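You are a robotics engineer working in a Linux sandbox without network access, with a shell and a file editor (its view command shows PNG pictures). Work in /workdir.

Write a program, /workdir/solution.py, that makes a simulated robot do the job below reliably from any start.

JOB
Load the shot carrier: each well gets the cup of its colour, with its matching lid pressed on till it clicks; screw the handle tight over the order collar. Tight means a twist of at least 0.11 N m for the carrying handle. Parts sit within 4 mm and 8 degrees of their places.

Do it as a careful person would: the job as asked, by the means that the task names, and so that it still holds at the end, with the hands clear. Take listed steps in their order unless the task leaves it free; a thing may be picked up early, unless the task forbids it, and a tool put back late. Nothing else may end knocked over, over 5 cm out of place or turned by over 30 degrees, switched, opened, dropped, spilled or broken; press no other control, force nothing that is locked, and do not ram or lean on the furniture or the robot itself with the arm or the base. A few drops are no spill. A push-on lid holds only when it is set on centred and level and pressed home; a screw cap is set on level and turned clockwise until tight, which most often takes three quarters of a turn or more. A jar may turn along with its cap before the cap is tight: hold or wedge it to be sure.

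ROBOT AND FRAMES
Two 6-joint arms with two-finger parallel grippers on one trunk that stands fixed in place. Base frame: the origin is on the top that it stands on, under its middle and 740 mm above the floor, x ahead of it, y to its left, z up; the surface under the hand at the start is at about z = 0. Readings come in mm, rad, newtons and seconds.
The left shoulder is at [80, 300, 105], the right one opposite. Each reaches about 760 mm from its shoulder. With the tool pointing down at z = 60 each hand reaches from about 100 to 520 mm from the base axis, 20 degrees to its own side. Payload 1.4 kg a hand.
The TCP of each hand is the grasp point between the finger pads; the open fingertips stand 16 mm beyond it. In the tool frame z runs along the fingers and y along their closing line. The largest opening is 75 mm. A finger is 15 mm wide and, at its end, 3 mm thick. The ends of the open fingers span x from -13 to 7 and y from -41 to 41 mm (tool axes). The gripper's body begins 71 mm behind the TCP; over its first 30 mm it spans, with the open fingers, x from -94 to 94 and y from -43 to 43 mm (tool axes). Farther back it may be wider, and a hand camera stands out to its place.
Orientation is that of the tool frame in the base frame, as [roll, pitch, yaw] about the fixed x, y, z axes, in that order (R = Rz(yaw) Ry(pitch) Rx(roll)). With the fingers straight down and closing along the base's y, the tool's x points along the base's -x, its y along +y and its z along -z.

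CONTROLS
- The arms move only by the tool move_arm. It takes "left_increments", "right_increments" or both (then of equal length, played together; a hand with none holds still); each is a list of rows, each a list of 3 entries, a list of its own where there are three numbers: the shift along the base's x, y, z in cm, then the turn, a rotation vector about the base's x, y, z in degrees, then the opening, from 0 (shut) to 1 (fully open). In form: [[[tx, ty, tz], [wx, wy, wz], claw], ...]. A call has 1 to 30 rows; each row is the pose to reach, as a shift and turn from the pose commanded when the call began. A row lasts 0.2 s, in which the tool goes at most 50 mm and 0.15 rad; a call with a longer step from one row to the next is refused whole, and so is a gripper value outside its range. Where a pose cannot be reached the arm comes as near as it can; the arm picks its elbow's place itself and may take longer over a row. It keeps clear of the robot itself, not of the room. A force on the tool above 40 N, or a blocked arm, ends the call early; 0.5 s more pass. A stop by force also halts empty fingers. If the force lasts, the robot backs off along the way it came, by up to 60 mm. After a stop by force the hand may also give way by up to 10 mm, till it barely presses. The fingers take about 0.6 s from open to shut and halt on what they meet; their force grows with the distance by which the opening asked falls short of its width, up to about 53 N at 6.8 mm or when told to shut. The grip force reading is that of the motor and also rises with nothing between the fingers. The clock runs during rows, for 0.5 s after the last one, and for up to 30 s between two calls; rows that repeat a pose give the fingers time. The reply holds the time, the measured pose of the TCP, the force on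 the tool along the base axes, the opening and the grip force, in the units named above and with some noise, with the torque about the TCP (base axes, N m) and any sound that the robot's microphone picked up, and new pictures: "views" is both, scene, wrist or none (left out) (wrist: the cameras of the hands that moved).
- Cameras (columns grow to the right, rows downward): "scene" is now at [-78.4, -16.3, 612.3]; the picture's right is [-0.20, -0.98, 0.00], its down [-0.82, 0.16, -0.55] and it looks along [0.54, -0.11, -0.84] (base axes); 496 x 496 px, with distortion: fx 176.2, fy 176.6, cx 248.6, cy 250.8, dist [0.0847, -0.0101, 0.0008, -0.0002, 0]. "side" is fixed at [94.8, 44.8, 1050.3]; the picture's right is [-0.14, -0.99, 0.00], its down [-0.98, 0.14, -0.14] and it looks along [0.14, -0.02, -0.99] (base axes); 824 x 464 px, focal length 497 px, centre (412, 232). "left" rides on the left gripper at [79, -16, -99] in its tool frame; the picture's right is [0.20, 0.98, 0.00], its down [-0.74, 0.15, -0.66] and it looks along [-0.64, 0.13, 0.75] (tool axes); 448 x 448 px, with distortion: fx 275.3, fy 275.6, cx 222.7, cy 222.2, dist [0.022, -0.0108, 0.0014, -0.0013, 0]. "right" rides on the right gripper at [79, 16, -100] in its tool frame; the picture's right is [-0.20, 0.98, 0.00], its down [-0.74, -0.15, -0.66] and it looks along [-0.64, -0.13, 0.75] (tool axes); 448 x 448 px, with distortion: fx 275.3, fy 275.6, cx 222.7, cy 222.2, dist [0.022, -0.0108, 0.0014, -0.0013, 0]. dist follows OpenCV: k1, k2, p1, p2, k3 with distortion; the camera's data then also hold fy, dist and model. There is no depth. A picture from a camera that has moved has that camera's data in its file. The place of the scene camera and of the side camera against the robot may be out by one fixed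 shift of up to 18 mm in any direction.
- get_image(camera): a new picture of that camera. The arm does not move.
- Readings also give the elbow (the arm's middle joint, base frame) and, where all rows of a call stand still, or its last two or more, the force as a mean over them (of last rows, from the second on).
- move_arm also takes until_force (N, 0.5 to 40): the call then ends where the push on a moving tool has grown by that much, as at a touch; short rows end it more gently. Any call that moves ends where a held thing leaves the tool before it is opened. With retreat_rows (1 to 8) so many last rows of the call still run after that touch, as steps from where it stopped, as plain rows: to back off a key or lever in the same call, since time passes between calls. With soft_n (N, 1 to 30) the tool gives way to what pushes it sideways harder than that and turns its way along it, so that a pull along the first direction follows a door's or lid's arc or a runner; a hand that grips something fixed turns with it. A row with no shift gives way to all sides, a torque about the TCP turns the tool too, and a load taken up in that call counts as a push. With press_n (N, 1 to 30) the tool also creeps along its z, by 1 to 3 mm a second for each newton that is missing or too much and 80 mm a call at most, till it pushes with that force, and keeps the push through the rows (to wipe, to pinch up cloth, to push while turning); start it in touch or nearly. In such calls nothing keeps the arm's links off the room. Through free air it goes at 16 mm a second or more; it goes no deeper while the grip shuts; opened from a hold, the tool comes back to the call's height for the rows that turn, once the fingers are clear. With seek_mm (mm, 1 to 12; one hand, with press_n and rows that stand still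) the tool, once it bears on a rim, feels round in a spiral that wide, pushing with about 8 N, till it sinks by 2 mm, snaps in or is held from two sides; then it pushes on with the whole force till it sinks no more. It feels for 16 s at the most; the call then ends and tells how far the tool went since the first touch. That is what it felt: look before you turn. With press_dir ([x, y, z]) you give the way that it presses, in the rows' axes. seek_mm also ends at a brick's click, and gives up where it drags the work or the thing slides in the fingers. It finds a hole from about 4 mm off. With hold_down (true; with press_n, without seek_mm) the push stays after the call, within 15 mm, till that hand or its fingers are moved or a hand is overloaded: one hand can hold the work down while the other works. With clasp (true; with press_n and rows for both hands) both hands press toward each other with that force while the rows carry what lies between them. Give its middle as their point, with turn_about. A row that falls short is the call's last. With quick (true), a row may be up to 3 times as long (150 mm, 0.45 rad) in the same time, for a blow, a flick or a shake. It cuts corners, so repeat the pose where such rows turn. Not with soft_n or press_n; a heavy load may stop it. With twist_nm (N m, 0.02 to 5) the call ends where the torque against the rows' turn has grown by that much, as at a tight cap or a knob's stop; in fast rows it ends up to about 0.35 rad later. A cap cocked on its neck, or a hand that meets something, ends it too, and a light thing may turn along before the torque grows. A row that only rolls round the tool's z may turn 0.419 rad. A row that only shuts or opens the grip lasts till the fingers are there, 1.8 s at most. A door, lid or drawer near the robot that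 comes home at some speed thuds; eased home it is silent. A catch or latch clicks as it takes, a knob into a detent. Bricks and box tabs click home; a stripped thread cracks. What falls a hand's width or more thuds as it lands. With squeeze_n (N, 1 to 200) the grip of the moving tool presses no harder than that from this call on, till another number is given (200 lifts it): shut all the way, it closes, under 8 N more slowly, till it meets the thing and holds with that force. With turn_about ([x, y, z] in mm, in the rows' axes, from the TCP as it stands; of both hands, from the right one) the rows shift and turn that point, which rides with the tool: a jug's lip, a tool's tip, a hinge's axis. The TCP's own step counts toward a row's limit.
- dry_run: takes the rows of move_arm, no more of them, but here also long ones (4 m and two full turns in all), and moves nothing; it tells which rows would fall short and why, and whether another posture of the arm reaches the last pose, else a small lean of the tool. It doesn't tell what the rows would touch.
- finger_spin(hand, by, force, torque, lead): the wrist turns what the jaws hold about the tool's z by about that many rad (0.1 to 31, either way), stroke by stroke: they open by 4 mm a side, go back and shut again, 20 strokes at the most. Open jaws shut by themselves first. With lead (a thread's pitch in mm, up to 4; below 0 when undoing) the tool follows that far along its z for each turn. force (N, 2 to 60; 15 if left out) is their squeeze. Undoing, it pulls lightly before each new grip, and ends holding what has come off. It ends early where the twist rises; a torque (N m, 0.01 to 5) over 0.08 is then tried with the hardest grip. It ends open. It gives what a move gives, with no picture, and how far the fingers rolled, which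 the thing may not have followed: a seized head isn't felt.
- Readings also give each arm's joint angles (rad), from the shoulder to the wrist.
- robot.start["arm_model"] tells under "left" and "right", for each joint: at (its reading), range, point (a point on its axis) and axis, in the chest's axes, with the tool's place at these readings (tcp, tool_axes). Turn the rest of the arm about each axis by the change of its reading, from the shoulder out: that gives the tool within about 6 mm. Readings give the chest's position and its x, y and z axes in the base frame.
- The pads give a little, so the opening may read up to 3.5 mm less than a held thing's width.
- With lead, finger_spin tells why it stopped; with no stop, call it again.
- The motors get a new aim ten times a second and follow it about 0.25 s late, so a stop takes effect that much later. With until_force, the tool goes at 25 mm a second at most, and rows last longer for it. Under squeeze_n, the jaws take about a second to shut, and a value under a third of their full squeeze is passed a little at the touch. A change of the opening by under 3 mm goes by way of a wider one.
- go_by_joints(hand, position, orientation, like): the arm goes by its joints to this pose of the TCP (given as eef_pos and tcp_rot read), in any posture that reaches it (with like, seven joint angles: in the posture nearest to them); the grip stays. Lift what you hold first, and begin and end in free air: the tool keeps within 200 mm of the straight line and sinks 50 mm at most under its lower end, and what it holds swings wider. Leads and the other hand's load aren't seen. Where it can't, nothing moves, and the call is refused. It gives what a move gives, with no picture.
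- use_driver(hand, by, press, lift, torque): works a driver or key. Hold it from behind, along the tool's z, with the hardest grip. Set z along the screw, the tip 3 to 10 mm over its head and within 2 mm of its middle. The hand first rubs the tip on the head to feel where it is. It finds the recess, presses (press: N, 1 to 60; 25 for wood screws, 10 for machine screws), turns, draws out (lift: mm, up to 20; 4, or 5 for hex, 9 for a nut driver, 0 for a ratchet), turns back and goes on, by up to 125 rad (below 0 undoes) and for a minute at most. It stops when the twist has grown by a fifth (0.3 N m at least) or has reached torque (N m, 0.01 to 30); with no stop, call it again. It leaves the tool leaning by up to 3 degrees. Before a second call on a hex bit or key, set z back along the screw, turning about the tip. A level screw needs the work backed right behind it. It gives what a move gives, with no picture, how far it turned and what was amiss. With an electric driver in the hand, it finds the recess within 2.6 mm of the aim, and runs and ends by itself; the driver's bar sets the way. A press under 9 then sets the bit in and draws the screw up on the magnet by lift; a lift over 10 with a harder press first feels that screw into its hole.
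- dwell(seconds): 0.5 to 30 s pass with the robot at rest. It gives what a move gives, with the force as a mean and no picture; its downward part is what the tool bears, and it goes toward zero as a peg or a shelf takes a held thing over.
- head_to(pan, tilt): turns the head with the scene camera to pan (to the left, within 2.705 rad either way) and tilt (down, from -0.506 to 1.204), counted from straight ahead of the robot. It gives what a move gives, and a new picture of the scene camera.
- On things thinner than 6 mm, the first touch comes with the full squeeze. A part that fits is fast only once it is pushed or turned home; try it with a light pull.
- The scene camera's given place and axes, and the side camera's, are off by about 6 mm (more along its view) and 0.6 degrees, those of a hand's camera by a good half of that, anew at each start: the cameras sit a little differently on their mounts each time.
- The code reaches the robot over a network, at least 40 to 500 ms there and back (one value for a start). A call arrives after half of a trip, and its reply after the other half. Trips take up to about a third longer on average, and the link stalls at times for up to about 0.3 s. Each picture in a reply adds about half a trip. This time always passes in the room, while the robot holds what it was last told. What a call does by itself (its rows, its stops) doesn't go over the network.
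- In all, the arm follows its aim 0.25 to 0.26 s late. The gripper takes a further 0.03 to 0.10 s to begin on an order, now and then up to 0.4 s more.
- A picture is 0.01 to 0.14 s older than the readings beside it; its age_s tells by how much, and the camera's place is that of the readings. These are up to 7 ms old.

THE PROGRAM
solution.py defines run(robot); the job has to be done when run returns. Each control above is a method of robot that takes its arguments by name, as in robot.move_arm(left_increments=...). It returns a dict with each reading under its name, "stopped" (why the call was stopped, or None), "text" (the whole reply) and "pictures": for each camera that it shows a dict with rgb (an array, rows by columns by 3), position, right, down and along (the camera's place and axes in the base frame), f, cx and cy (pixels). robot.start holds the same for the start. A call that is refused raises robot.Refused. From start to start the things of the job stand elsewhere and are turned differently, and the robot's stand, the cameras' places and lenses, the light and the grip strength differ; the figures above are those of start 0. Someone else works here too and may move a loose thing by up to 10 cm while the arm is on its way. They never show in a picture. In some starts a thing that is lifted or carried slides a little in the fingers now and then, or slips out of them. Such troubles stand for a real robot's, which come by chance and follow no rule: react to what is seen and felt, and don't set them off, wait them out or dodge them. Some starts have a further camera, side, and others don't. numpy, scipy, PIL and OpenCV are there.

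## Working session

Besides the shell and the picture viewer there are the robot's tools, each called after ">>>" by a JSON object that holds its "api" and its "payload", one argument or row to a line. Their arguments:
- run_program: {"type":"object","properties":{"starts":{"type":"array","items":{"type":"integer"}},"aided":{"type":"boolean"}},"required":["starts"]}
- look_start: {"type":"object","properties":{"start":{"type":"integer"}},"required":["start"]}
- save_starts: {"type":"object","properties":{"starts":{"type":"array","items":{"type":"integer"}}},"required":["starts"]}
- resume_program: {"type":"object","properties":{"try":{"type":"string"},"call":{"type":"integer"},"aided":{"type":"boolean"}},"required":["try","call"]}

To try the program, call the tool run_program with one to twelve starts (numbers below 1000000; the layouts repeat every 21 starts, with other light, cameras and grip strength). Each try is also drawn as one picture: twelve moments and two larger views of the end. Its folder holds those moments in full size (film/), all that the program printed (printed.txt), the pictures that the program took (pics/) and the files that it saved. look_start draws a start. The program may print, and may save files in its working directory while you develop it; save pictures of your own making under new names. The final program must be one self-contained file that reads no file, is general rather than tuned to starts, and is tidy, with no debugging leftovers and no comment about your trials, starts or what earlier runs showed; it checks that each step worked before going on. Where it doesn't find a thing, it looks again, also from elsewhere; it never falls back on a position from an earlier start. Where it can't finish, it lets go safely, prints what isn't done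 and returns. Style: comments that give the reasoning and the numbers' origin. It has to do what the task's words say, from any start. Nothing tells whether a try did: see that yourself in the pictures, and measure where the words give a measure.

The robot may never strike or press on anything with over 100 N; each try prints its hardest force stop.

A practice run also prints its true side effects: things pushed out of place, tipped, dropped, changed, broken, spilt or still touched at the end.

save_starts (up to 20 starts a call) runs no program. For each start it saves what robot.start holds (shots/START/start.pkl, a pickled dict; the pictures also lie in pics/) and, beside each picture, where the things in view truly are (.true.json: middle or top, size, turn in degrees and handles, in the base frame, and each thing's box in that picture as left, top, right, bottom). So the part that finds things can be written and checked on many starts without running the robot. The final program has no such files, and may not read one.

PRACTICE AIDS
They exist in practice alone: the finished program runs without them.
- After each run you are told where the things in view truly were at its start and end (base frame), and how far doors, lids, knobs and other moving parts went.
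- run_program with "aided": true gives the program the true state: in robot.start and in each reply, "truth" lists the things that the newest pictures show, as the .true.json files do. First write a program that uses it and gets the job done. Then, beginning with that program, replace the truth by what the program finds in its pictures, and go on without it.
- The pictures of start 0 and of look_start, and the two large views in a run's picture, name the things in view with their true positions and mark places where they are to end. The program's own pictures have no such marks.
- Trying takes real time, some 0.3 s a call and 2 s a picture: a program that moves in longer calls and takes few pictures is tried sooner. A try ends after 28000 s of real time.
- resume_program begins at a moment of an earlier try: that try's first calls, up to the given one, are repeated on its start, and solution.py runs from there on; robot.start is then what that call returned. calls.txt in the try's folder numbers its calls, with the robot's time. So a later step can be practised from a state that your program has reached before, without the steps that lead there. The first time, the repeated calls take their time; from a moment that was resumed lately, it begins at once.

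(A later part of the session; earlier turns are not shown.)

>>> {"api": "run_program", "payload": {
  "starts": [190,211,232,143,144,145,146,147,149,155,157,153],
  "aided": true
}}

```text
start 190: the program ran to its end; ended at 1429 s after 560 calls; force stops 0; side effects: none; picture: runs/034_start190/film.png
truly, at the start (base frame, mm): shot carrier middle [415.0, -53.0, 25.0], turned -169.0 degrees; green shot cup middle [600.0, 57.0, 26.0], turned -107.0 degrees; yellow shot cup middle [767.0, 37.0, 26.0], turned -104.0 degrees; red shot cup middle [511.0, -194.0, 26.0], turned -122.0 degrees; order collar middle [309.0, -210.0, 10.0], turned 114.0 degrees; green shot lid middle [255.0, 5.0, 6.0], turned -146.0 degrees; yellow shot lid middle [276.0, 154.0, 6.0], turned -166.0 degrees; red shot lid middle [76.0, -123.0, 6.0], turned -44.0 degrees; carrying handle middle [87.0, -160.0, 52.0], turned 127.0 degrees; leaflet middle [444.0, -357.0, 133.0], turned -180.0 degrees; blue shot lid middle [170.0, -100.0, 6.0], turned 180.0 degrees; blue shot cup middle [730.0, -120.0, 26.0], turned 180.0 degrees
truly, at the end (base frame, mm): shot carrier middle [414.0, -52.0, 25.0], turned -170.0 degrees; green shot cup middle [367.0, -36.0, 42.0], turned -130.0 degrees; yellow shot cup middle [423.0, -102.0, 42.0], turned -94.0 degrees; red shot cup middle [452.0, -19.0, 42.0], turned -100.0 degrees; order collar middle [415.0, -52.0, 26.0], turned 168.0 degrees; green shot lid middle [367.0, -36.0, 66.0], turned -165.0 degrees; yellow shot lid middle [423.0, -102.0, 66.0], turned 158.0 degrees; red shot lid middle [452.0, -19.0, 66.0], turned 54.0 degrees; carrying handle middle [414.0, -52.0, 88.0], turned 69.0 degrees; blue shot lid middle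 [170.0, -100.0, 6.0], turned 180.0 degrees; leaflet middle [444.0, -357.0, 133.0], turned -180.0 degrees
The carrier is loaded and its handle is tight.

start 211: the program ran to its end; ended at 1304 s after 525 calls; force stops 0; side effects: none; picture: runs/034_start211/film.png
truly, at the start (base frame, mm): shot carrier middle [415.0, -53.0, 25.0], turned -169.0 degrees; green shot cup middle [600.0, 57.0, 26.0], turned -107.0 degrees; yellow shot cup middle [767.0, 37.0, 26.0], turned -104.0 degrees; red shot cup middle [511.0, -194.0, 26.0], turned -122.0 degrees; order collar middle [309.0, -210.0, 10.0], turned 114.0 degrees; green shot lid middle [255.0, 5.0, 6.0], turned -146.0 degrees; yellow shot lid middle [276.0, 154.0, 6.0], turned -166.0 degrees; red shot lid middle [76.0, -123.0, 6.0], turned -44.0 degrees; carrying handle middle [87.0, -160.0, 52.0], turned 127.0 degrees; leaflet middle [444.0, -357.0, 133.0], turned -180.0 degrees; blue shot lid middle [170.0, -100.0, 6.0], turned 180.0 degrees; blue shot cup middle [730.0, -120.0, 26.0], turned 180.0 degrees
truly, at the end (base frame, mm): shot carrier middle [412.0, -51.0, 25.0], turned -172.0 degrees; green shot cup middle [366.0, -31.0, 42.0], turned -117.0 degrees; yellow shot cup middle [418.0, -100.0, 42.0], turned -97.0 degrees; red shot cup middle [451.0, -21.0, 42.0], turned -101.0 degrees; order collar middle [413.0, -51.0, 26.0], turned 156.0 degrees; green shot lid middle [366.0, -31.0, 66.0], turned -140.0 degrees; yellow shot lid middle [418.0, -100.0, 66.0], turned 155.0 degrees; red shot lid middle [451.0, -21.0, 66.0], turned -71.0 degrees; carrying handle middle [412.0, -51.0, 88.0], turned 153.0 degrees; leaflet middle [444.0, -357.0, 133.0], turned -180.0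 degrees; blue shot lid middle [170.0, -100.0, 6.0], turned 180.0 degrees
The carrier is loaded and its handle is tight.

start 232: the program ran to its end; ended at 1446 s after 529 calls; force stops 0; side effects: none; picture: runs/034_start232/film.png
truly, at the start (base frame, mm): shot carrier middle [415.0, -53.0, 25.0], turned -169.0 degrees; green shot cup middle [600.0, 57.0, 26.0], turned -107.0 degrees; yellow shot cup middle [767.0, 37.0, 26.0], turned -104.0 degrees; red shot cup middle [511.0, -194.0, 26.0], turned -122.0 degrees; order collar middle [309.0, -210.0, 10.0], turned 114.0 degrees; green shot lid middle [255.0, 5.0, 6.0], turned -146.0 degrees; yellow shot lid middle [276.0, 154.0, 6.0], turned -166.0 degrees; red shot lid middle [76.0, -123.0, 6.0], turned -44.0 degrees; carrying handle middle [87.0, -160.0, 52.0], turned 127.0 degrees; leaflet middle [444.0, -357.0, 133.0], turned -180.0 degrees; blue shot lid middle [170.0, -100.0, 6.0], turned 180.0 degrees; blue shot cup middle [730.0, -120.0, 26.0], turned 180.0 degrees
truly, at the end (base frame, mm): shot carrier middle [412.0, -50.0, 25.0], turned -173.0 degrees; green shot cup middle [365.0, -31.0, 42.0], turned -137.0 degrees; yellow shot cup middle [417.0, -101.0, 42.0], turned -98.0 degrees; red shot cup middle [451.0, -20.0, 42.0], turned -103.0 degrees; order collar middle [412.0, -50.0, 26.0], turned 149.0 degrees; green shot lid middle [365.0, -31.0, 66.0], turned -141.0 degrees; yellow shot lid middle [417.0, -101.0, 66.0], turned 167.0 degrees; red shot lid middle [451.0, -20.0, 66.0], turned -83.0 degrees; carrying handle middle [412.0, -50.0, 88.0], turned 149.0 degrees; blue shot lid middle [170.0, -100.0, 6.0], turned 180.0 degrees; leaflet middle [444.0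, -357.0, 133.0], turned -180.0 degrees
The carrier is loaded and its handle is tight.

start 143: the program ran to its end; ended at 1132 s after 424 calls; force stops 0; side effects: none; picture: runs/034_start143/film.png
truly, at the start (base frame, mm): shot carrier middle [226.0, -123.0, 25.0], turned 139.0 degrees; green shot cup middle [344.0, 59.0, 26.0], turned 166.0 degrees; yellow shot cup middle [274.0, 314.0, 26.0], turned -11.0 degrees; red shot cup middle [481.0, 80.0, 26.0], turned -26.0 degrees; order collar middle [410.0, -126.0, 10.0], turned 132.0 degrees; green shot lid middle [500.0, -248.0, 6.0], turned -3.0 degrees; yellow shot lid middle [484.0, -77.0, 6.0], turned 176.0 degrees; red shot lid middle [313.0, -355.0, 6.0], turned -163.0 degrees; carrying handle middle [490.0, -341.0, 52.0], turned 35.0 degrees; blue shot cup middle [420.0, 280.0, 26.0], turned -90.0 degrees; blue shot lid middle [400.0, -280.0, 6.0], turned -90.0 degrees; leaflet middle [659.0, 10.0, 133.0], turned -90.0 degrees
truly, at the end (base frame, mm): shot carrier middle [226.0, -122.0, 25.0], turned 138.0 degrees; green shot cup middle [210.0, -75.0, 42.0], turned 170.0 degrees; yellow shot cup middle [192.0, -159.0, 42.0], turned -88.0 degrees; red shot cup middle [274.0, -133.0, 42.0], turned -59.0 degrees; order collar middle [226.0, -121.0, 26.0], turned 153.0 degrees; green shot lid middle [210.0, -75.0, 66.0], turned -3.0 degrees; yellow shot lid middle [192.0, -159.0, 66.0], turned 174.0 degrees; red shot lid middle [274.0, -133.0, 66.0], turned -112.0 degrees; carrying handle middle [226.0, -122.0, 88.0], turned 130.0 degrees; blue shot lid middle [400.0, -280.0, 6.0], turned -90.0 degrees; blue shot cup middle [420.0, 280.0, 26.0], turned -90.0 degrees
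The carrier is loaded and its handle is tight.

start 144: the program ran to its end; ended at 1062 s after 463 calls; force stops 0; side effects: none; picture: runs/034_start144/film.png
truly, at the start (base frame, mm): shot carrier middle [395.0, 199.0, 25.0], turned 87.0 degrees; green shot cup middle [135.0, 96.0, 26.0], turned 178.0 degrees; yellow shot cup middle [219.0, 293.0, 26.0], turned 83.0 degrees; order collar middle [343.0, 72.0, 10.0], turned 139.0 degrees; green shot lid middle [216.0, 201.0, 6.0], turned -32.0 degrees; yellow shot lid middle [597.0, -171.0, 6.0], turned -43.0 degrees; red shot lid middle [161.0, -115.0, 6.0], turned -156.0 degrees; carrying handle middle [395.0, -231.0, 52.0], turned 22.0 degrees; blue shot cup middle [420.0, 430.0, 26.0], turned -90.0 degrees; blue shot lid middle [400.0, -130.0, 6.0], turned -90.0 degrees; leaflet middle [631.0, 125.0, 133.0], turned -84.0 degrees
truly, at the end (base frame, mm): shot carrier middle [395.0, 198.0, 25.0], turned 86.0 degrees; green shot cup middle [422.0, 240.0, 42.0], turned -115.0 degrees; yellow shot cup middle [344.0, 202.0, 42.0], turned 24.0 degrees; red shot cup middle [416.0, 153.0, 42.0], turned 142.0 degrees; order collar middle [395.0, 198.0, 26.0], turned 151.0 degrees; green shot lid middle [422.0, 240.0, 66.0], turned -39.0 degrees; yellow shot lid middle [344.0, 202.0, 66.0], turned -27.0 degrees; red shot lid middle [416.0, 153.0, 66.0], turned -101.0 degrees; carrying handle middle [395.0, 198.0, 88.0], turned 137.0 degrees; blue shot cup middle [420.0, 430.0, 26.0], turned -90.0 degrees; blue shot lid middle [400.0, -130.0, 6.0], turned -90.0 degrees
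The carrier is loaded and its handle is tight.

start 145: the program ran to its end; ended at 1006 s after 448 calls; force stops 0; side effects: none; picture: runs/034_start145/film.png
truly, at the start (base frame, mm): shot carrier middle [417.0, -34.0, 25.0], turned -121.0 degrees; green shot cup middle [203.0, 267.0, 26.0], turned -63.0 degrees; yellow shot cup middle [305.0, 368.0, 26.0], turned 69.0 degrees; red shot cup middle [495.0, 173.0, 26.0], turned 69.0 degrees; order collar middle [517.0, -206.0, 10.0], turned -76.0 degrees; green shot lid middle [188.0, 125.0, 6.0], turned 39.0 degrees; yellow shot lid middle [275.0, -227.0, 6.0], turned 151.0 degrees; red shot lid middle [246.0, -17.0, 6.0], turned -86.0 degrees; carrying handle middle [484.0, -328.0, 52.0], turned -114.0 degrees; blue shot cup middle [420.0, 330.0, 26.0], turned -90.0 degrees; blue shot lid middle [400.0, -230.0, 6.0], turned -90.0 degrees; leaflet middle [655.0, 80.0, 133.0], turned -89.0 degrees
truly, at the end (base frame, mm): shot carrier middle [417.0, -34.0, 25.0], turned -121.0 degrees; green shot cup middle [373.0, -58.0, 42.0], turned -144.0 degrees; yellow shot cup middle [459.0, -60.0, 42.0], turned -14.0 degrees; red shot cup middle [417.0, 15.0, 42.0], turned 48.0 degrees; order collar middle [417.0, -35.0, 26.0], turned -30.0 degrees; green shot lid middle [373.0, -58.0, 66.0], turned 3.0 degrees; yellow shot lid middle [459.0, -60.0, 66.0], turned 164.0 degrees; red shot lid middle [417.0, 15.0, 66.0], turned -66.0 degrees; carrying handle middle [417.0, -34.0, 88.0], turned -46.0 degrees; blue shot cup middle [420.0, 330.0, 26.0], turned -90.0 degrees; blue shot lid middle [400.0, -230.0, 6.0], turned -90.0 degrees
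The carrier is loaded and its handle is tight.

start 146: the program ran to its end; ended at 929 s after 416 calls; force stops 0; side effects: none; picture: runs/034_start146/film.png
truly, at the start (base frame, mm): shot carrier middle [340.0, -49.0, 25.0], turned 162.0 degrees; green shot cup middle [206.0, 273.0, 26.0], turned -6.0 degrees; yellow shot cup middle [377.0, 224.0, 26.0], turned -19.0 degrees; red shot cup middle [506.0, -78.0, 26.0], turned 17.0 degrees; order collar middle [182.0, 29.0, 10.0], turned 170.0 degrees; green shot lid middle [495.0, -194.0, 6.0], turned -157.0 degrees; yellow shot lid middle [319.0, -212.0, 6.0], turned -6.0 degrees; red shot lid middle [206.0, -251.0, 6.0], turned 119.0 degrees; carrying handle middle [488.0, 216.0, 52.0], turned -138.0 degrees; blue shot cup middle [420.0, 330.0, 26.0], turned -90.0 degrees; blue shot lid middle [400.0, -230.0, 6.0], turned -90.0 degrees; leaflet middle [659.0, 60.0, 133.0], turned -90.0 degrees
truly, at the end (base frame, mm): shot carrier middle [340.0, -49.0, 25.0], turned 162.0 degrees; green shot cup middle [306.0, -13.0, 42.0], turned -91.0 degrees; yellow shot cup middle [324.0, -97.0, 42.0], turned -63.0 degrees; red shot cup middle [388.0, -39.0, 42.0], turned 8.0 degrees; order collar middle [340.0, -49.0, 26.0], turned 166.0 degrees; green shot lid middle [306.0, -13.0, 66.0], turned -173.0 degrees; yellow shot lid middle [324.0, -97.0, 66.0], turned 12.0 degrees; red shot lid middle [388.0, -39.0, 66.0], turned 170.0 degrees; carrying handle middle [340.0, -49.0, 88.0], turned -141.0 degrees; blue shot cup middle [420.0, 330.0, 26.0], turned -90.0 degrees; blue shot lid middle [400.0, -230.0, 6.0], turned -90.0 degrees
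The carrier is loaded and its handle is tight.

start 147: the program ran to its end; ended at 1001 s after 443 calls; force stops 0; side effects: none; picture: runs/034_start147/film.png
truly, at the start (base frame, mm): shot carrier middle [400.0, -102.0, 25.0], turned -70.0 degrees; green shot cup middle [301.0, 46.0, 26.0], turned 18.0 degrees; yellow shot cup middle [203.0, 221.0, 26.0], turned -10.0 degrees; red shot cup middle [218.0, -145.0, 26.0], turned 55.0 degrees; order collar middle [402.0, -263.0, 10.0], turned -35.0 degrees; green shot lid middle [426.0, -465.0, 6.0], turned -27.0 degrees; yellow shot lid middle [207.0, 45.0, 6.0], turned -46.0 degrees; red shot lid middle [588.0, -286.0, 6.0], turned 3.0 degrees; carrying handle middle [248.0, -291.0, 52.0], turned 93.0 degrees; blue shot cup middle [420.0, 230.0, 26.0], turned -90.0 degrees; blue shot lid middle [400.0, -330.0, 6.0], turned -90.0 degrees; leaflet middle [644.0, 41.0, 133.0], turned -91.0 degrees
truly, at the end (base frame, mm): shot carrier middle [400.0, -102.0, 25.0], turned -73.0 degrees; green shot cup middle [387.0, -151.0, 42.0], turned -14.0 degrees; yellow shot cup middle [447.0, -89.0, 42.0], turned -105.0 degrees; red shot cup middle [363.0, -67.0, 42.0], turned 47.0 degrees; order collar middle [399.0, -102.0, 26.0], turned -35.0 degrees; green shot lid middle [387.0, -151.0, 66.0], turned 17.0 degrees; yellow shot lid middle [447.0, -89.0, 66.0], turned -86.0 degrees; red shot lid middle [363.0, -67.0, 66.0], turned 35.0 degrees; carrying handle middle [400.0, -102.0, 88.0], turned 165.0 degrees; blue shot lid middle [400.0, -330.0, 6.0], turned -90.0 degrees; blue shot cup middle [420.0, 230.0, 26.0], turned -90.0 degrees
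The carrier is loaded and its handle is tight.

start 149: the program ran to its end; ended at 1011 s after 448 calls; force stops 0; side effects: none; picture: runs/034_start149/film.png
truly, at the start (base frame, mm): shot carrier middle [402.0, -62.0, 25.0], turned -76.0 degrees; green shot cup middle [183.0, -126.0, 26.0], turned 92.0 degrees; yellow shot cup middle [398.0, 135.0, 26.0], turned 12.0 degrees; red shot cup middle [336.0, 215.0, 26.0], turned -108.0 degrees; order collar middle [413.0, -248.0, 10.0], turned -150.0 degrees; green shot lid middle [274.0, 133.0, 6.0], turned -95.0 degrees; yellow shot lid middle [226.0, -233.0, 6.0], turned -86.0 degrees; red shot lid middle [254.0, -338.0, 6.0], turned 111.0 degrees; carrying handle middle [143.0, -219.0, 52.0], turned -147.0 degrees; blue shot cup middle [420.0, 230.0, 26.0], turned -90.0 degrees; blue shot lid middle [400.0, -330.0, 6.0], turned -90.0 degrees; leaflet middle [630.0, 2.0, 133.0], turned -89.0 degrees
truly, at the end (base frame, mm): shot carrier middle [402.0, -61.0, 25.0], turned -76.0 degrees; green shot cup middle [387.0, -110.0, 42.0], turned 79.0 degrees; yellow shot cup middle [450.0, -50.0, 42.0], turned -2.0 degrees; red shot cup middle [366.0, -26.0, 42.0], turned -137.0 degrees; order collar middle [402.0, -61.0, 26.0], turned -103.0 degrees; green shot lid middle [387.0, -110.0, 66.0], turned -128.0 degrees; yellow shot lid middle [450.0, -50.0, 66.0], turned -25.0 degrees; red shot lid middle [366.0, -26.0, 66.0], turned 138.0 degrees; carrying handle middle [402.0, -61.0, 88.0], turned -128.0 degrees; blue shot lid middle [400.0, -330.0, 6.0], turned -90.0 degrees; blue shot cup middle [420.0, 230.0, 26.0], turned -90.0 degrees
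The carrier is loaded and its handle is tight.

start 155: the program ran to its end; ended at 1076 s after 448 calls; force stops 0; side effects: none; picture: runs/034_start155/film.png
truly, at the start (base frame, mm): shot carrier middle [439.0, 121.0, 25.0], turned -49.0 degrees; green shot cup middle [327.0, 36.0, 26.0], turned -6.0 degrees; yellow shot cup middle [320.0, 230.0, 26.0], turned 175.0 degrees; red shot cup middle [423.0, 347.0, 26.0], turned 84.0 degrees; order collar middle [332.0, -88.0, 10.0], turned 16.0 degrees; green shot lid middle [230.0, -84.0, 6.0], turned -111.0 degrees; yellow shot lid middle [202.0, 137.0, 6.0], turned -136.0 degrees; red shot lid middle [110.0, 99.0, 6.0], turned -64.0 degrees; carrying handle middle [51.0, -136.0, 52.0], turned -106.0 degrees; blue shot lid middle [191.0, -163.0, 6.0], turned -135.0 degrees; blue shot cup middle [601.0, 219.0, 26.0], turned -135.0 degrees; leaflet middle [566.0, -117.0, 133.0], turned -138.0 degrees
truly, at the end (base frame, mm): shot carrier middle [440.0, 122.0, 25.0], turned -50.0 degrees; green shot cup middle [448.0, 74.0, 42.0], turned 11.0 degrees; yellow shot cup middle [478.0, 155.0, 42.0], turned 170.0 degrees; red shot cup middle [392.0, 140.0, 42.0], turned 48.0 degrees; order collar middle [440.0, 122.0, 26.0], turned 62.0 degrees; green shot lid middle [448.0, 74.0, 66.0], turned -77.0 degrees; yellow shot lid middle [478.0, 155.0, 66.0], turned -106.0 degrees; red shot lid middle [392.0, 140.0, 66.0], turned -66.0 degrees; carrying handle middle [440.0, 122.0, 88.0], turned 32.0 degrees; blue shot lid middle [191.0, -163.0, 6.0], turned -135.0 degrees; blue shot cup middle [601.0, 219.0, 26.0], turned -135.0 degrees
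The carrier is loaded and its handle is tight.

start 157: the program ran to its end; ended at 989 s after 442 calls; force stops 0; side effects: none; picture: runs/034_start157/film.png
truly, at the start (base frame, mm): shot carrier middle [369.0, -18.0, 25.0], turned -81.0 degrees; green shot cup middle [290.0, 161.0, 26.0], turned 18.0 degrees; yellow shot cup middle [196.0, 89.0, 26.0], turned -2.0 degrees; red shot cup middle [403.0, 150.0, 26.0], turned 26.0 degrees; order collar middle [274.0, -190.0, 10.0], turned -35.0 degrees; green shot lid middle [270.0, -325.0, 6.0], turned -33.0 degrees; yellow shot lid middle [365.0, -207.0, 6.0], turned -16.0 degrees; red shot lid middle [128.0, -96.0, 6.0], turned 106.0 degrees; carrying handle middle [517.0, -69.0, 52.0], turned -127.0 degrees; blue shot cup middle [420.0, 230.0, 26.0], turned -90.0 degrees; blue shot lid middle [400.0, -330.0, 6.0], turned -90.0 degrees; leaflet middle [659.0, -40.0, 133.0], turned -90.0 degrees
truly, at the end (base frame, mm): shot carrier middle [447.0, 12.0, 25.0], turned -80.0 degrees; green shot cup middle [429.0, -35.0, 42.0], turned -9.0 degrees; yellow shot cup middle [495.0, 20.0, 42.0], turned 23.0 degrees; red shot cup middle [414.0, 50.0, 42.0], turned 54.0 degrees; order collar middle [447.0, 12.0, 26.0], turned -20.0 degrees; green shot lid middle [429.0, -35.0, 66.0], turned 21.0 degrees; yellow shot lid middle [495.0, 20.0, 66.0], turned 4.0 degrees; red shot lid middle [414.0, 50.0, 66.0], turned 152.0 degrees; carrying handle middle [447.0, 12.0, 88.0], turned -98.0 degrees; blue shot lid middle [400.0, -330.0, 6.0], turned -90.0 degrees; blue shot cup middle [420.0, 230.0, 26.0], turned -90.0 degrees
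The carrier is loaded and its handle is tight.

start 153: the program ran to its end; ended at 953 s after 424 calls; force stops 0; side effects: none; picture: runs/034_start153/film.png
truly, at the start (base frame, mm): shot carrier middle [273.0, 0.0, 25.0], turned 45.0 degrees; green shot cup middle [72.0, 144.0, 26.0], turned 123.0 degrees; yellow shot cup middle [226.0, 195.0, 26.0], turned -153.0 degrees; red shot cup middle [375.0, 190.0, 26.0], turned 138.0 degrees; order collar middle [484.0, -222.0, 10.0], turned 115.0 degrees; green shot lid middle [490.0, -382.0, 6.0], turned -119.0 degrees; yellow shot lid middle [267.0, -191.0, 6.0], turned -163.0 degrees; red shot lid middle [237.0, -329.0, 6.0], turned 25.0 degrees; carrying handle middle [443.0, 99.0, 52.0], turned -93.0 degrees; blue shot cup middle [370.0, 280.0, 26.0], turned -90.0 degrees; blue shot lid middle [350.0, -280.0, 6.0], turned -90.0 degrees; leaflet middle [608.0, 29.0, 133.0], turned -92.0 degrees
truly, at the end (base frame, mm): shot carrier middle [273.0, 1.0, 25.0], turned 42.0 degrees; green shot cup middle [321.0, 11.0, 42.0], turned 136.0 degrees; yellow shot cup middle [238.0, 37.0, 42.0], turned 172.0 degrees; red shot cup middle [257.0, -48.0, 42.0], turned 107.0 degrees; order collar middle [273.0, 1.0, 26.0], turned 168.0 degrees; green shot lid middle [321.0, 11.0, 66.0], turned -59.0 degrees; yellow shot lid middle [238.0, 37.0, 66.0], turned -130.0 degrees; red shot lid middle [257.0, -48.0, 66.0], turned 116.0 degrees; carrying handle middle [273.0, 1.0, 88.0], turned -86.0 degrees; blue shot cup middle [370.0, 280.0, 26.0], turned -90.0 degrees; blue shot lid middle [350.0, -280.0, 6.0], turned -90.0 degrees
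The carrier is loaded and its handle is tight.
```

```bash
cd /workdir/dev && ./s 34 | head -80 | cut -c1-220
```

```text
== 034_start143/out.txt
[60 154s] seek yellow cup 0 3 [281. 316. 0.] 1.03 T[8 2 0] t0
[67 176s] seek handle 0 3 [494. -339. 0.] 1.04 T[-1 -2 0] t0
[74 202s] seek red cup 0 3 [487. 86. 0.] 0.82 T[5 -5 0] t0
[420 1121s] DONE
== 034_start144/out.txt
[55 111s] found red cup [169. 341. 0.] 0.74 T[-9 15 0] t0
[55 111s] found yellow lid [593. -167. 0.] 0.67 T[16 -12 0] t0
[63 139s] seek red cup 0 3 [162. 357. 0.] 0.82 T[-3 -1 0] t0
[71 162s] seek yellow cup 0 3 [220. 275. 0.] 1.05 T[-2 0 0] t0
[78 184s] seek yellow lid 0 3 [603. -179. 0.] 0.90 T[6 1 0] t0
[219 538s] relay yellow lid [420. 30. 0.] right 35.00
[263 660s] relay handle [300. -90. 0.] right 15.00
[459 1052s] DONE
== 034_start145/out.txt
[60 124s] seek green cup 0 3 [201. 267. 0.] 0.99 T[1 2 0] t0
[67 143s] seek red cup 0 3 [494. 174. 0.] 0.80 T[0 0 0] t0
[113 262s] relay yellow cup [300. 120. 0.] left 15.00
[444 996s] DONE
== 034_start146/out.txt
[61 133s] seek handle 0 3 [503. 203. 0.] 0.96 T[0 2 0] t0
[67 149s] seek yellow cup 0 3 [392. 210. 0.] 1.05 T[-1 3 0] t0
[74 172s] seek red cup 0 3 [521. -88. 0.] 0.76 T[2 -1 0] t0
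[411 916s] DONE
== 034_start147/out.txt
[61 134s] seek yellow cup 0 3 [195. 228. 0.] 0.94 T[5 4 0] t0
[86 202s] relay yellow cup [240. 150. 0.] left 15.00
[439 990s] DONE
== 034_start149/out.txt
[55 112s] found handle [142. -234. 0.] 0.72 T[7 -11 0] t0
[61 132s] seek red cup 0 3 [325. 196. 0.] 1.00 T[-2 1 0] t0
[69 157s] seek handle 0 3 [153. -258. 0.] 0.86 T[-4 13 0] t0
[244 602s] relay handle [210. -120. 0.] right 0.00
[444 1001s] DONE
== 034_start153/out.txt
[60 131s] seek red cup 0 3 [379. 194. 0.] 0.93 T[1 2 0] t0
[65 145s] seek green cup 0 2 [78. 147. 0.] 0.94 T[-2 3 0] t0
[71 162s] seek handle 0 3 [451. 107. 0.] 0.80 T[-3 -2 0] t0
[419 938s] DONE
== 034_start155/out.txt
[55 121s] found handle [55. -138. 0.] 0.58 T[16 8 0] t0
[61 142s] seek red cup 0 3 [446. 352. 0.] 0.91 T[-3 0 0] t0
[67 164s] seek handle 0 2 [70. -126. 0.] 1.07 T[0 -4 0] t0
[154 398s] FAILED the red lid is not where it was
[161 415s] seek red lid 0 3 [135. 178. 0.] 1.07 T[3 3 0] t0
[247 638s] ! move_arm {stopped: stopped in row 1 (left hand): the held thing left the tool; the commanded pose is now the measured
[247 638s] FAILED the handle slipped out of the fingers
[260 677s] seek handle 0 4 [71. -125. 0.] 1.05 T[0 -3 0] t0
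[444 1064s] DONE
== 034_start157/out.txt
[60 131s] seek handle 0 3 [526. -58. 0.] 0.64 T[0 -2 0] t0
[71 158s] carrier search 0.03 0.87
[437 977s] DONE
== 034_start190/out.txt
[51 104s] found handle [263. -272. 0.] 0.55 T[-174 102 0] t0
[58 133s] seek green cup 0 3 [598. 51. 0.] 0.83 T[2 -2 0] t0
[65 153s] seek red cup 0 3 [511. -201. 0.] 0.83 T[1 -1 0] t0
[73 174s] seek yellow cup 0 3 [769. 35. 0.] 0.79 T[-1 -5 0] t0
[82 206s] seek handle 0 3 [329. -155. 0.] 0.58 T[-241 -14 0] t0
[97 235s] seek wide [106. -168. 0.] 0.39 T[-17 -2 0] t0
[105 262s] seek handle 10 3 [92. -175. 0.] 0.72 T[-4 5 0] t0
[155 418s] relay green cup [510. 90. 0.] left 40.00
[213 608s] slid aside 21 T[5 7 -2] t0
[239 691s] relay yellow cup [390. -210. 0.] right 40.00
[274 784s] relay handle [210. -210. 0.] right 0.00
[545 1396s] FAILED the right arm does not reach [413. -58. 163.]
[556 1421s] DONE
== 034_start211/out.txt
[50 101s] found red lid [88. -119. 0.] 0.83 T[0 12 0] t0
[50 101s] found handle [97. -158. 0.] 0.64 T[1 14 0] t0
[57 127s] seek green cup 0 3 [614. 60. 0.] 0.85 T[3 -2 0] t0
[64 146s] seek red cup 0 3 [519. -189. 0.] 0.87 T[1 -1 0] t0
[69 163s] seek handle 0 2 [104. -148. 0.] 1.01 T[-6 4 0] t0
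[76 182s] seek yellow cup 0 3 [781. 39. 0.] 0.77 T[2 -6 0] t0
[120 321s] relay green cup [390. -180. 0.] left 40.00
[152 420s] slid 0.65 0.85
[182 529s] slid aside 20 T[3 -1 -1] t0
[208 608s] relay yellow cup [480. -180. 0.] right 40.00
[247 705s] relay handle [150. 30. 0.] right 5.00
[521 1295s] DONE
```

```bash
cd /workdir && wc -l src/*.py; cat dev/build.py; ls
```

```text
  118 src/a_head.py
   57 src/b_kin.py
   42 src/c_parts.py
  228 src/d_vision.py
  203 src/e_arm.py
  178 src/f_room.py
  140 src/g_find.py
  248 src/h_survey.py
  268 src/i_hands.py
  135 src/i_reach.py
  216 src/j_job.py
   17 src/z_run.py
 1850 total
import glob,sys,re
src=''.join(open(f).read() for f in sorted(glob.glob('/workdir/src/*.py')))
if 'final' in sys.argv:
    src=''.join(l for l in src.splitlines(True) if not l.rstrip().endswith('# DEV')).rstrip()+'\n'
else:
    src+='\n'+open('/workdir/dev/rec.py').read()
    for f in sys.argv[1:]: src+='\n'+open('/workdir/dev/'+f).read()
compile(src,'s','exec'); open('/workdir/solution.py','w').write(src); print(len(src.splitlines()),'lines')
dev
out
pics
runs
shots
solution.py
src
src_027
start0
```

```bash
cd /workdir/dev && ./s 34 | tail -n +80 | cut -c1-200; ls /workdir/runs | tail -20; ls /workdir/runs/034_start157; python3 build.py final; sed -n 1,260p /workdir/solution.py
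```

```text
[521 1295s] DONE
== 034_start232/out.txt
[55 133s] seek handle 0 2 [89. -177. 0.] 1.00 T[-4 6 0] t0
[63 161s] seek green cup 0 3 [590. 63. 0.] 0.81 T[0 -2 0] t0
[70 182s] seek red cup 0 3 [508. -192. 0.] 0.86 T[1 0 0] t0
[77 202s] seek yellow cup 0 3 [758. 52. 0.] 0.70 T[0 -6 0] t0
[118 345s] relay green cup [330. 60. 0.] left 40.00
[179 562s] slid aside 21 T[3 1 -3] t0
[204 644s] relay yellow cup [360. -210. 0.] right 40.00
[239 745s] relay handle [210. -210. 0.] right 0.00
[290 904s] FAILED the yellow lid is not where it was
033_start136
033_start137
033_start138
033_start139
033_start140
033_start141
033_start142
033_start190
034_start143
034_start144
034_start145
034_start146
034_start147
034_start149
034_start153
034_start155
034_start157
034_start190
034_start211
034_start232
calls.txt
film
film.png
keep.pkl
log.pkl
out.txt
pics
printed.txt
solution.py
1805 lines
"""Load the shot carrier in the leaflet's order: collar, cups, lids, handle.

Lengths are mm, angles rad, forces N.  The working frame has the table top at z = 0.

The arms' readings are some degrees off and their joints stick, while the collar and the
handle leave about 1 mm of play on the stud.  So each arm first calibrates itself on the
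carrier, every pick and every placing is aimed with the hand's own camera, and every fine
move ends in a small dying shake that frees the joints from their friction.
"""
import copy
import functools
import itertools
from collections import namedtuple

import cv2
import numpy as np
from scipy.spatial.distance import cdist
from scipy.spatial.transform import Rotation

DEG, TURN = np.pi / 180, 2 * np.pi
UP = np.array([0.0, 0.0, 1.0])


class Failed(Exception):
    """A step did not work; the message says what was seen or felt."""


# ---------------------------------------------------------------------------- geometry

def rot(vector):
    return Rotation.from_rotvec(vector).as_matrix()


def rotvec(matrix):
    return Rotation.from_matrix(matrix).as_rotvec()


def rot_x(a):
    c, s = np.cos(a), np.sin(a)
    return np.array([[1, 0, 0], [0, c, -s], [0, s, c]])


def rot_y(a):
    c, s = np.cos(a), np.sin(a)
    return np.array([[c, 0, s], [0, 1, 0], [-s, 0, c]])


def rot_z(a):
    c, s = np.cos(a), np.sin(a)
    return np.array([[c, -s, 0], [s, c, 0], [0, 0, 1]])


def norm(v):
    return np.linalg.norm(v, axis=-1)


def unit(v):
    return v / (norm(v)[..., None] + 1e-12)


def wrap(angle):
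    return (angle + np.pi) % (2 * np.pi) - np.pi


def heading(angle):
    return np.array([np.cos(angle), np.sin(angle), 0.0])


def turn_between(a, b):
    """The shortest rotation that takes the unit vector a to b."""
    return rot(unit(np.cross(a, b)) * np.arccos(np.clip(a @ b, -1, 1)))


def circle(radius, z, count, first=0.0, last=360.0):
    """Points on a level arc; its ends are given in degrees."""
    a = (first + (last - first) * (np.arange(count) + 0.5) / count) * DEG
    return np.c_[radius * np.cos(a), radius * np.sin(a), np.full(count, float(z))]


class Pose:
    """A rigid transform: position p and rotation R."""

    def __init__(self, p=(0, 0, 0), R=np.eye(3)):
        self.p, self.R = np.array(p, float), R

    def __mul__(self, other):
        return Pose(self.p + self.R @ other.p, self.R @ other.R)

    def __call__(self, points):
        return np.asarray(points, float) @ self.R.T + self.p

    def inverse(self):
        return Pose(-self.R.T @ self.p, self.R.T)

    def shifted(self, shift):
        return Pose(self.p + shift, self.R)

    def raised(self, height):
        return self.shifted(height * UP)

    def toward(self, other, share):
        return Pose(self.p + share * (other.p - self.p), rot(share * rotvec(other.R @ self.R.T)) @ self.R)

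    def lean(self):
        """Angle between its z axis and the vertical."""
        return np.arccos(np.clip(self.R[2, 2], -1, 1))


def tool_axes(yaw, tilt):
    """Jaws level, the camera looking toward yaw, the fingers pointing forward of straight down by tilt."""
    return rot_z(yaw) @ rot_y(np.pi - tilt)


def yaw_and_tilt(R):
    yaw = np.arctan2(-R[0, 1], R[1, 1])
    return yaw, np.arctan2(R[:, 2] @ heading(yaw), -R[2, 2])


# ---------------------------------------------------------------------------- kinematics

# Link lengths and joint ranges are those of robot.start["arm_model"], without its dummy joint.
SIDE = {"left": 1.0, "right": -1.0}
SHOULDER_OUT, UPPER_ARM, FOREARM, FOREARM_BEND, WRIST = 20.0, 264.0, 252.2, 0.2401, 74.0
WRIST_TO_TCP = np.array([44.0, 0.0, 166.3])
JOINT_LOW = np.array([-2.583, -1.536, 0.035, -1.536, 0.035, -2.059])
JOINT_HIGH = np.array([3.019, 2.059, 3.054, 1.536, 3.107, 2.059])


def arm_base(hand):
    """Where the arm's first axis passes shoulder height."""
    return np.array([60.0, 300.0 * SIDE[hand], 105.0])


def chain(hand, q):
    """The tool's pose and the points shoulder, elbow, the forearm's corner, first and second wrist joint."""
    side = SIDE[hand]
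    R = rot_z(-side * q[0])
    points = [arm_base(hand) + R[:, 0] * SHOULDER_OUT]
    for length, pitch in ((UPPER_ARM, q[1]), (FOREARM * np.sin(FOREARM_BEND), q[1] + q[2] - np.pi / 2),
                          (FOREARM * np.cos(FOREARM_BEND), q[1] + q[2]), (WRIST, q[1] + q[2] + q[3])):
        points.append(points[-1] + length * (np.sin(pitch) * R[:, 0] + np.cos(pitch) * UP))
    R = R @ rot_y(q[1] + q[2] + q[3]) @ rot_x(side * (np.pi / 2 - q[4])) @ rot_z(-side * q[5])
    return Pose(points[-1] + R @ WRIST_TO_TCP, R), np.array(points)


def forward(hand, q):
    return chain(hand, q)[0]


def inverse(hand, pose):
    """Elbow-up joint angles for a tool pose, whatever their ranges; None beyond the arm's length."""
    side = SIDE[hand]
    wrist = pose(-WRIST_TO_TCP) - arm_base(hand)
    bearing = np.arctan2(wrist[1], wrist[0])
    M = rot_z(-bearing) @ pose.R
    pitch = np.arctan2(M[0, 2], M[2, 2]) % (2 * np.pi)
    out = np.hypot(wrist[0], wrist[1]) - SHOULDER_OUT - WRIST * np.sin(pitch)
    up = wrist[2] - WRIST * np.cos(pitch)
    cos_elbow = (out ** 2 + up ** 2 - UPPER_ARM ** 2 - FOREARM ** 2) / (2 * UPPER_ARM * FOREARM)
    if abs(cos_elbow) > 1:
        return None
    elbow = np.arccos(cos_elbow)
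    shoulder = np.arctan2(out, up) - np.arctan2(FOREARM * np.sin(elbow), UPPER_ARM + FOREARM * cos_elbow)
    elbow += FOREARM_BEND
    return np.array([-side * bearing, shoulder, elbow, pitch - shoulder - elbow,
                     np.pi / 2 + side * np.arcsin(np.clip(M[1, 2], -1, 1)), -side * np.arctan2(M[1, 0], M[1, 1])])


def joint_margin(q):
    """Distance from the nearest joint limit; the last 10 mm of the arm's length count as 0.05 rad."""
    if q is None:
        return -1.0
    return min((q - JOINT_LOW).min(), (JOINT_HIGH - q).min(), 0.32 * (q[2] - FOREARM_BEND) * abs(q[2] - FOREARM_BEND))


# ---------------------------------------------------------------------------- the parts

# Every part is a stack of upright cylinders about its foot.  The sizes were measured by fitting
# these outlines to pictures from many sides.  `stuff` names the look of the surface: edges of
# "shiny", "pale" and "clear" stuff have no fixed colour, "plain" stuff only hides what lies
# behind it, and beside "murky" stuff no edge is trusted at all.
Solid = namedtuple("Solid", "stuff radius bottom top bore x y taper", defaults=(0.0, 0.0, 0.0, 0.0))

COLOURS = ("red", "green", "yellow", "blue")
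DECK, WELL_TOP, STUD_TOP, WELL_CIRCLE = 16.0, 32.0, 49.0, 50.0
CUP_HEIGHT, DRINK_LEVEL, LID_HEIGHT, COLLAR_HEIGHT, HANDLE_HEIGHT = 51.7, 42.8, 10.8, 19.6, 104.0
LID_SEAT = 44.0  # a closed lid's skirt ends this far above its cup's foot


def part_solids(kind, colour=None):
    if kind == "cup":
        return [Solid(colour, 22.6, DRINK_LEVEL - 0.05, DRINK_LEVEL), Solid("clear", 22.6, 0.5, DRINK_LEVEL - 0.05, taper=0.078),
                Solid("shiny", 25.06, 50.05, CUP_HEIGHT, 23.4)]
    if kind == "lid":
        return [Solid(colour, 27.66, 0, LID_HEIGHT)]
    if kind == "collar":
        return [Solid("shiny", 13.85, 0, COLLAR_HEIGHT, 5.24), Solid("plain", 5.24, 0, COLLAR_HEIGHT - 0.05)]
    if kind == "handle":
        return [Solid("black", 15.8, 89.9, HANDLE_HEIGHT), Solid("shiny", 6.0, 17.6, 89.9),
                Solid("pale", 10.6, 17.55, 17.6), Solid("shiny", 10.5, 0.2, 17.55)]
    return [Solid("white", 28.0, 0, 5.0), Solid("murky", 4.0, 5.0, 20.0)]


def carrier_solids(wells):
    """The empty carrier; wells maps each colour to its well's middle in the carrier's frame."""
    solids = [Solid("black", 78.9, 0, DECK - 2), Solid("black", 77.0, DECK - 2, DECK), Solid("murky", 4.5, DECK, STUD_TOP)]
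    for colour, (x, y, _) in wells.items():
        solids += [Solid(colour, 26.25, DECK, WELL_TOP - 2, 21.75, x, y),
                   Solid(colour, 26.25, WELL_TOP - 2, WELL_TOP, 22.9, x, y)]
    return solids


def moved_solids(solids, shift):
    return [s._replace(x=s.x + shift[0], y=s.y + shift[1], bottom=s.bottom + shift[2], top=s.top + shift[2])
            for s in solids]


# ---------------------------------------------------------------------------- pictures

TABLE_RGB = np.float32([180, 145, 115])  # every picture is balanced so that the table has this colour


def ramp(value, low, high):
    return np.clip((value - low) / (high - low), 0, 1)


def likeness(rgb, stuff):
    """How much balanced colours look like a stuff, from 0 to 1."""
    r, g, b = (rgb[..., k] + 8 for k in range(3))
    warm, mellow = np.log(r / g), np.log(g / b)  # both about 0.22 on the table, 0.3 in its shadows
    if stuff == "red":
        return ramp(warm - 0.5 * np.abs(mellow), 0.25, 0.6)
    if stuff == "green":
        return ramp(-warm, 0.0, 0.4) * ramp(mellow, -0.05, 0.15)
    if stuff == "yellow":
        return ramp(mellow - warm, 0.12, 0.55) * ramp(warm, -0.2, -0.05)
    if stuff == "blue":
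        return ramp(-mellow, 0.12, 0.45)
    if stuff == "white":
        return ramp(warm + mellow, 0.36, 0.18) * ramp(b, 100, 150)
    if stuff == "table":
        return ramp(np.hypot(warm - 0.24, mellow - 0.26), 0.22, 0.12) * ramp(g, 45, 70)
    if stuff == "paper":
        return ramp(b, 110, 170) * ramp(warm, 0.19, 0.12)
    # Black plastic turns grey under a lamp, but never as warm as the table's shadows.
    return ramp(np.maximum(r, g) + 130 * np.clip(np.abs(warm + mellow), 0, 0.4), 170, 110)


def sample(image, pixels):
    pixels = np.asarray(pixels, np.float32)
    return cv2.remap(image, pixels[..., 0], pixels[..., 1], cv2.INTER_LINEAR, borderMode=cv2.BORDER_REPLICATE)


def frame_mask(image):
    return np.pad(np.zeros(np.subtract(image.shape[:2], 6), np.float32), 3, constant_values=1)


class View:
    """A colour-balanced picture, its camera, and a mask of what the robot hides in it."""
```

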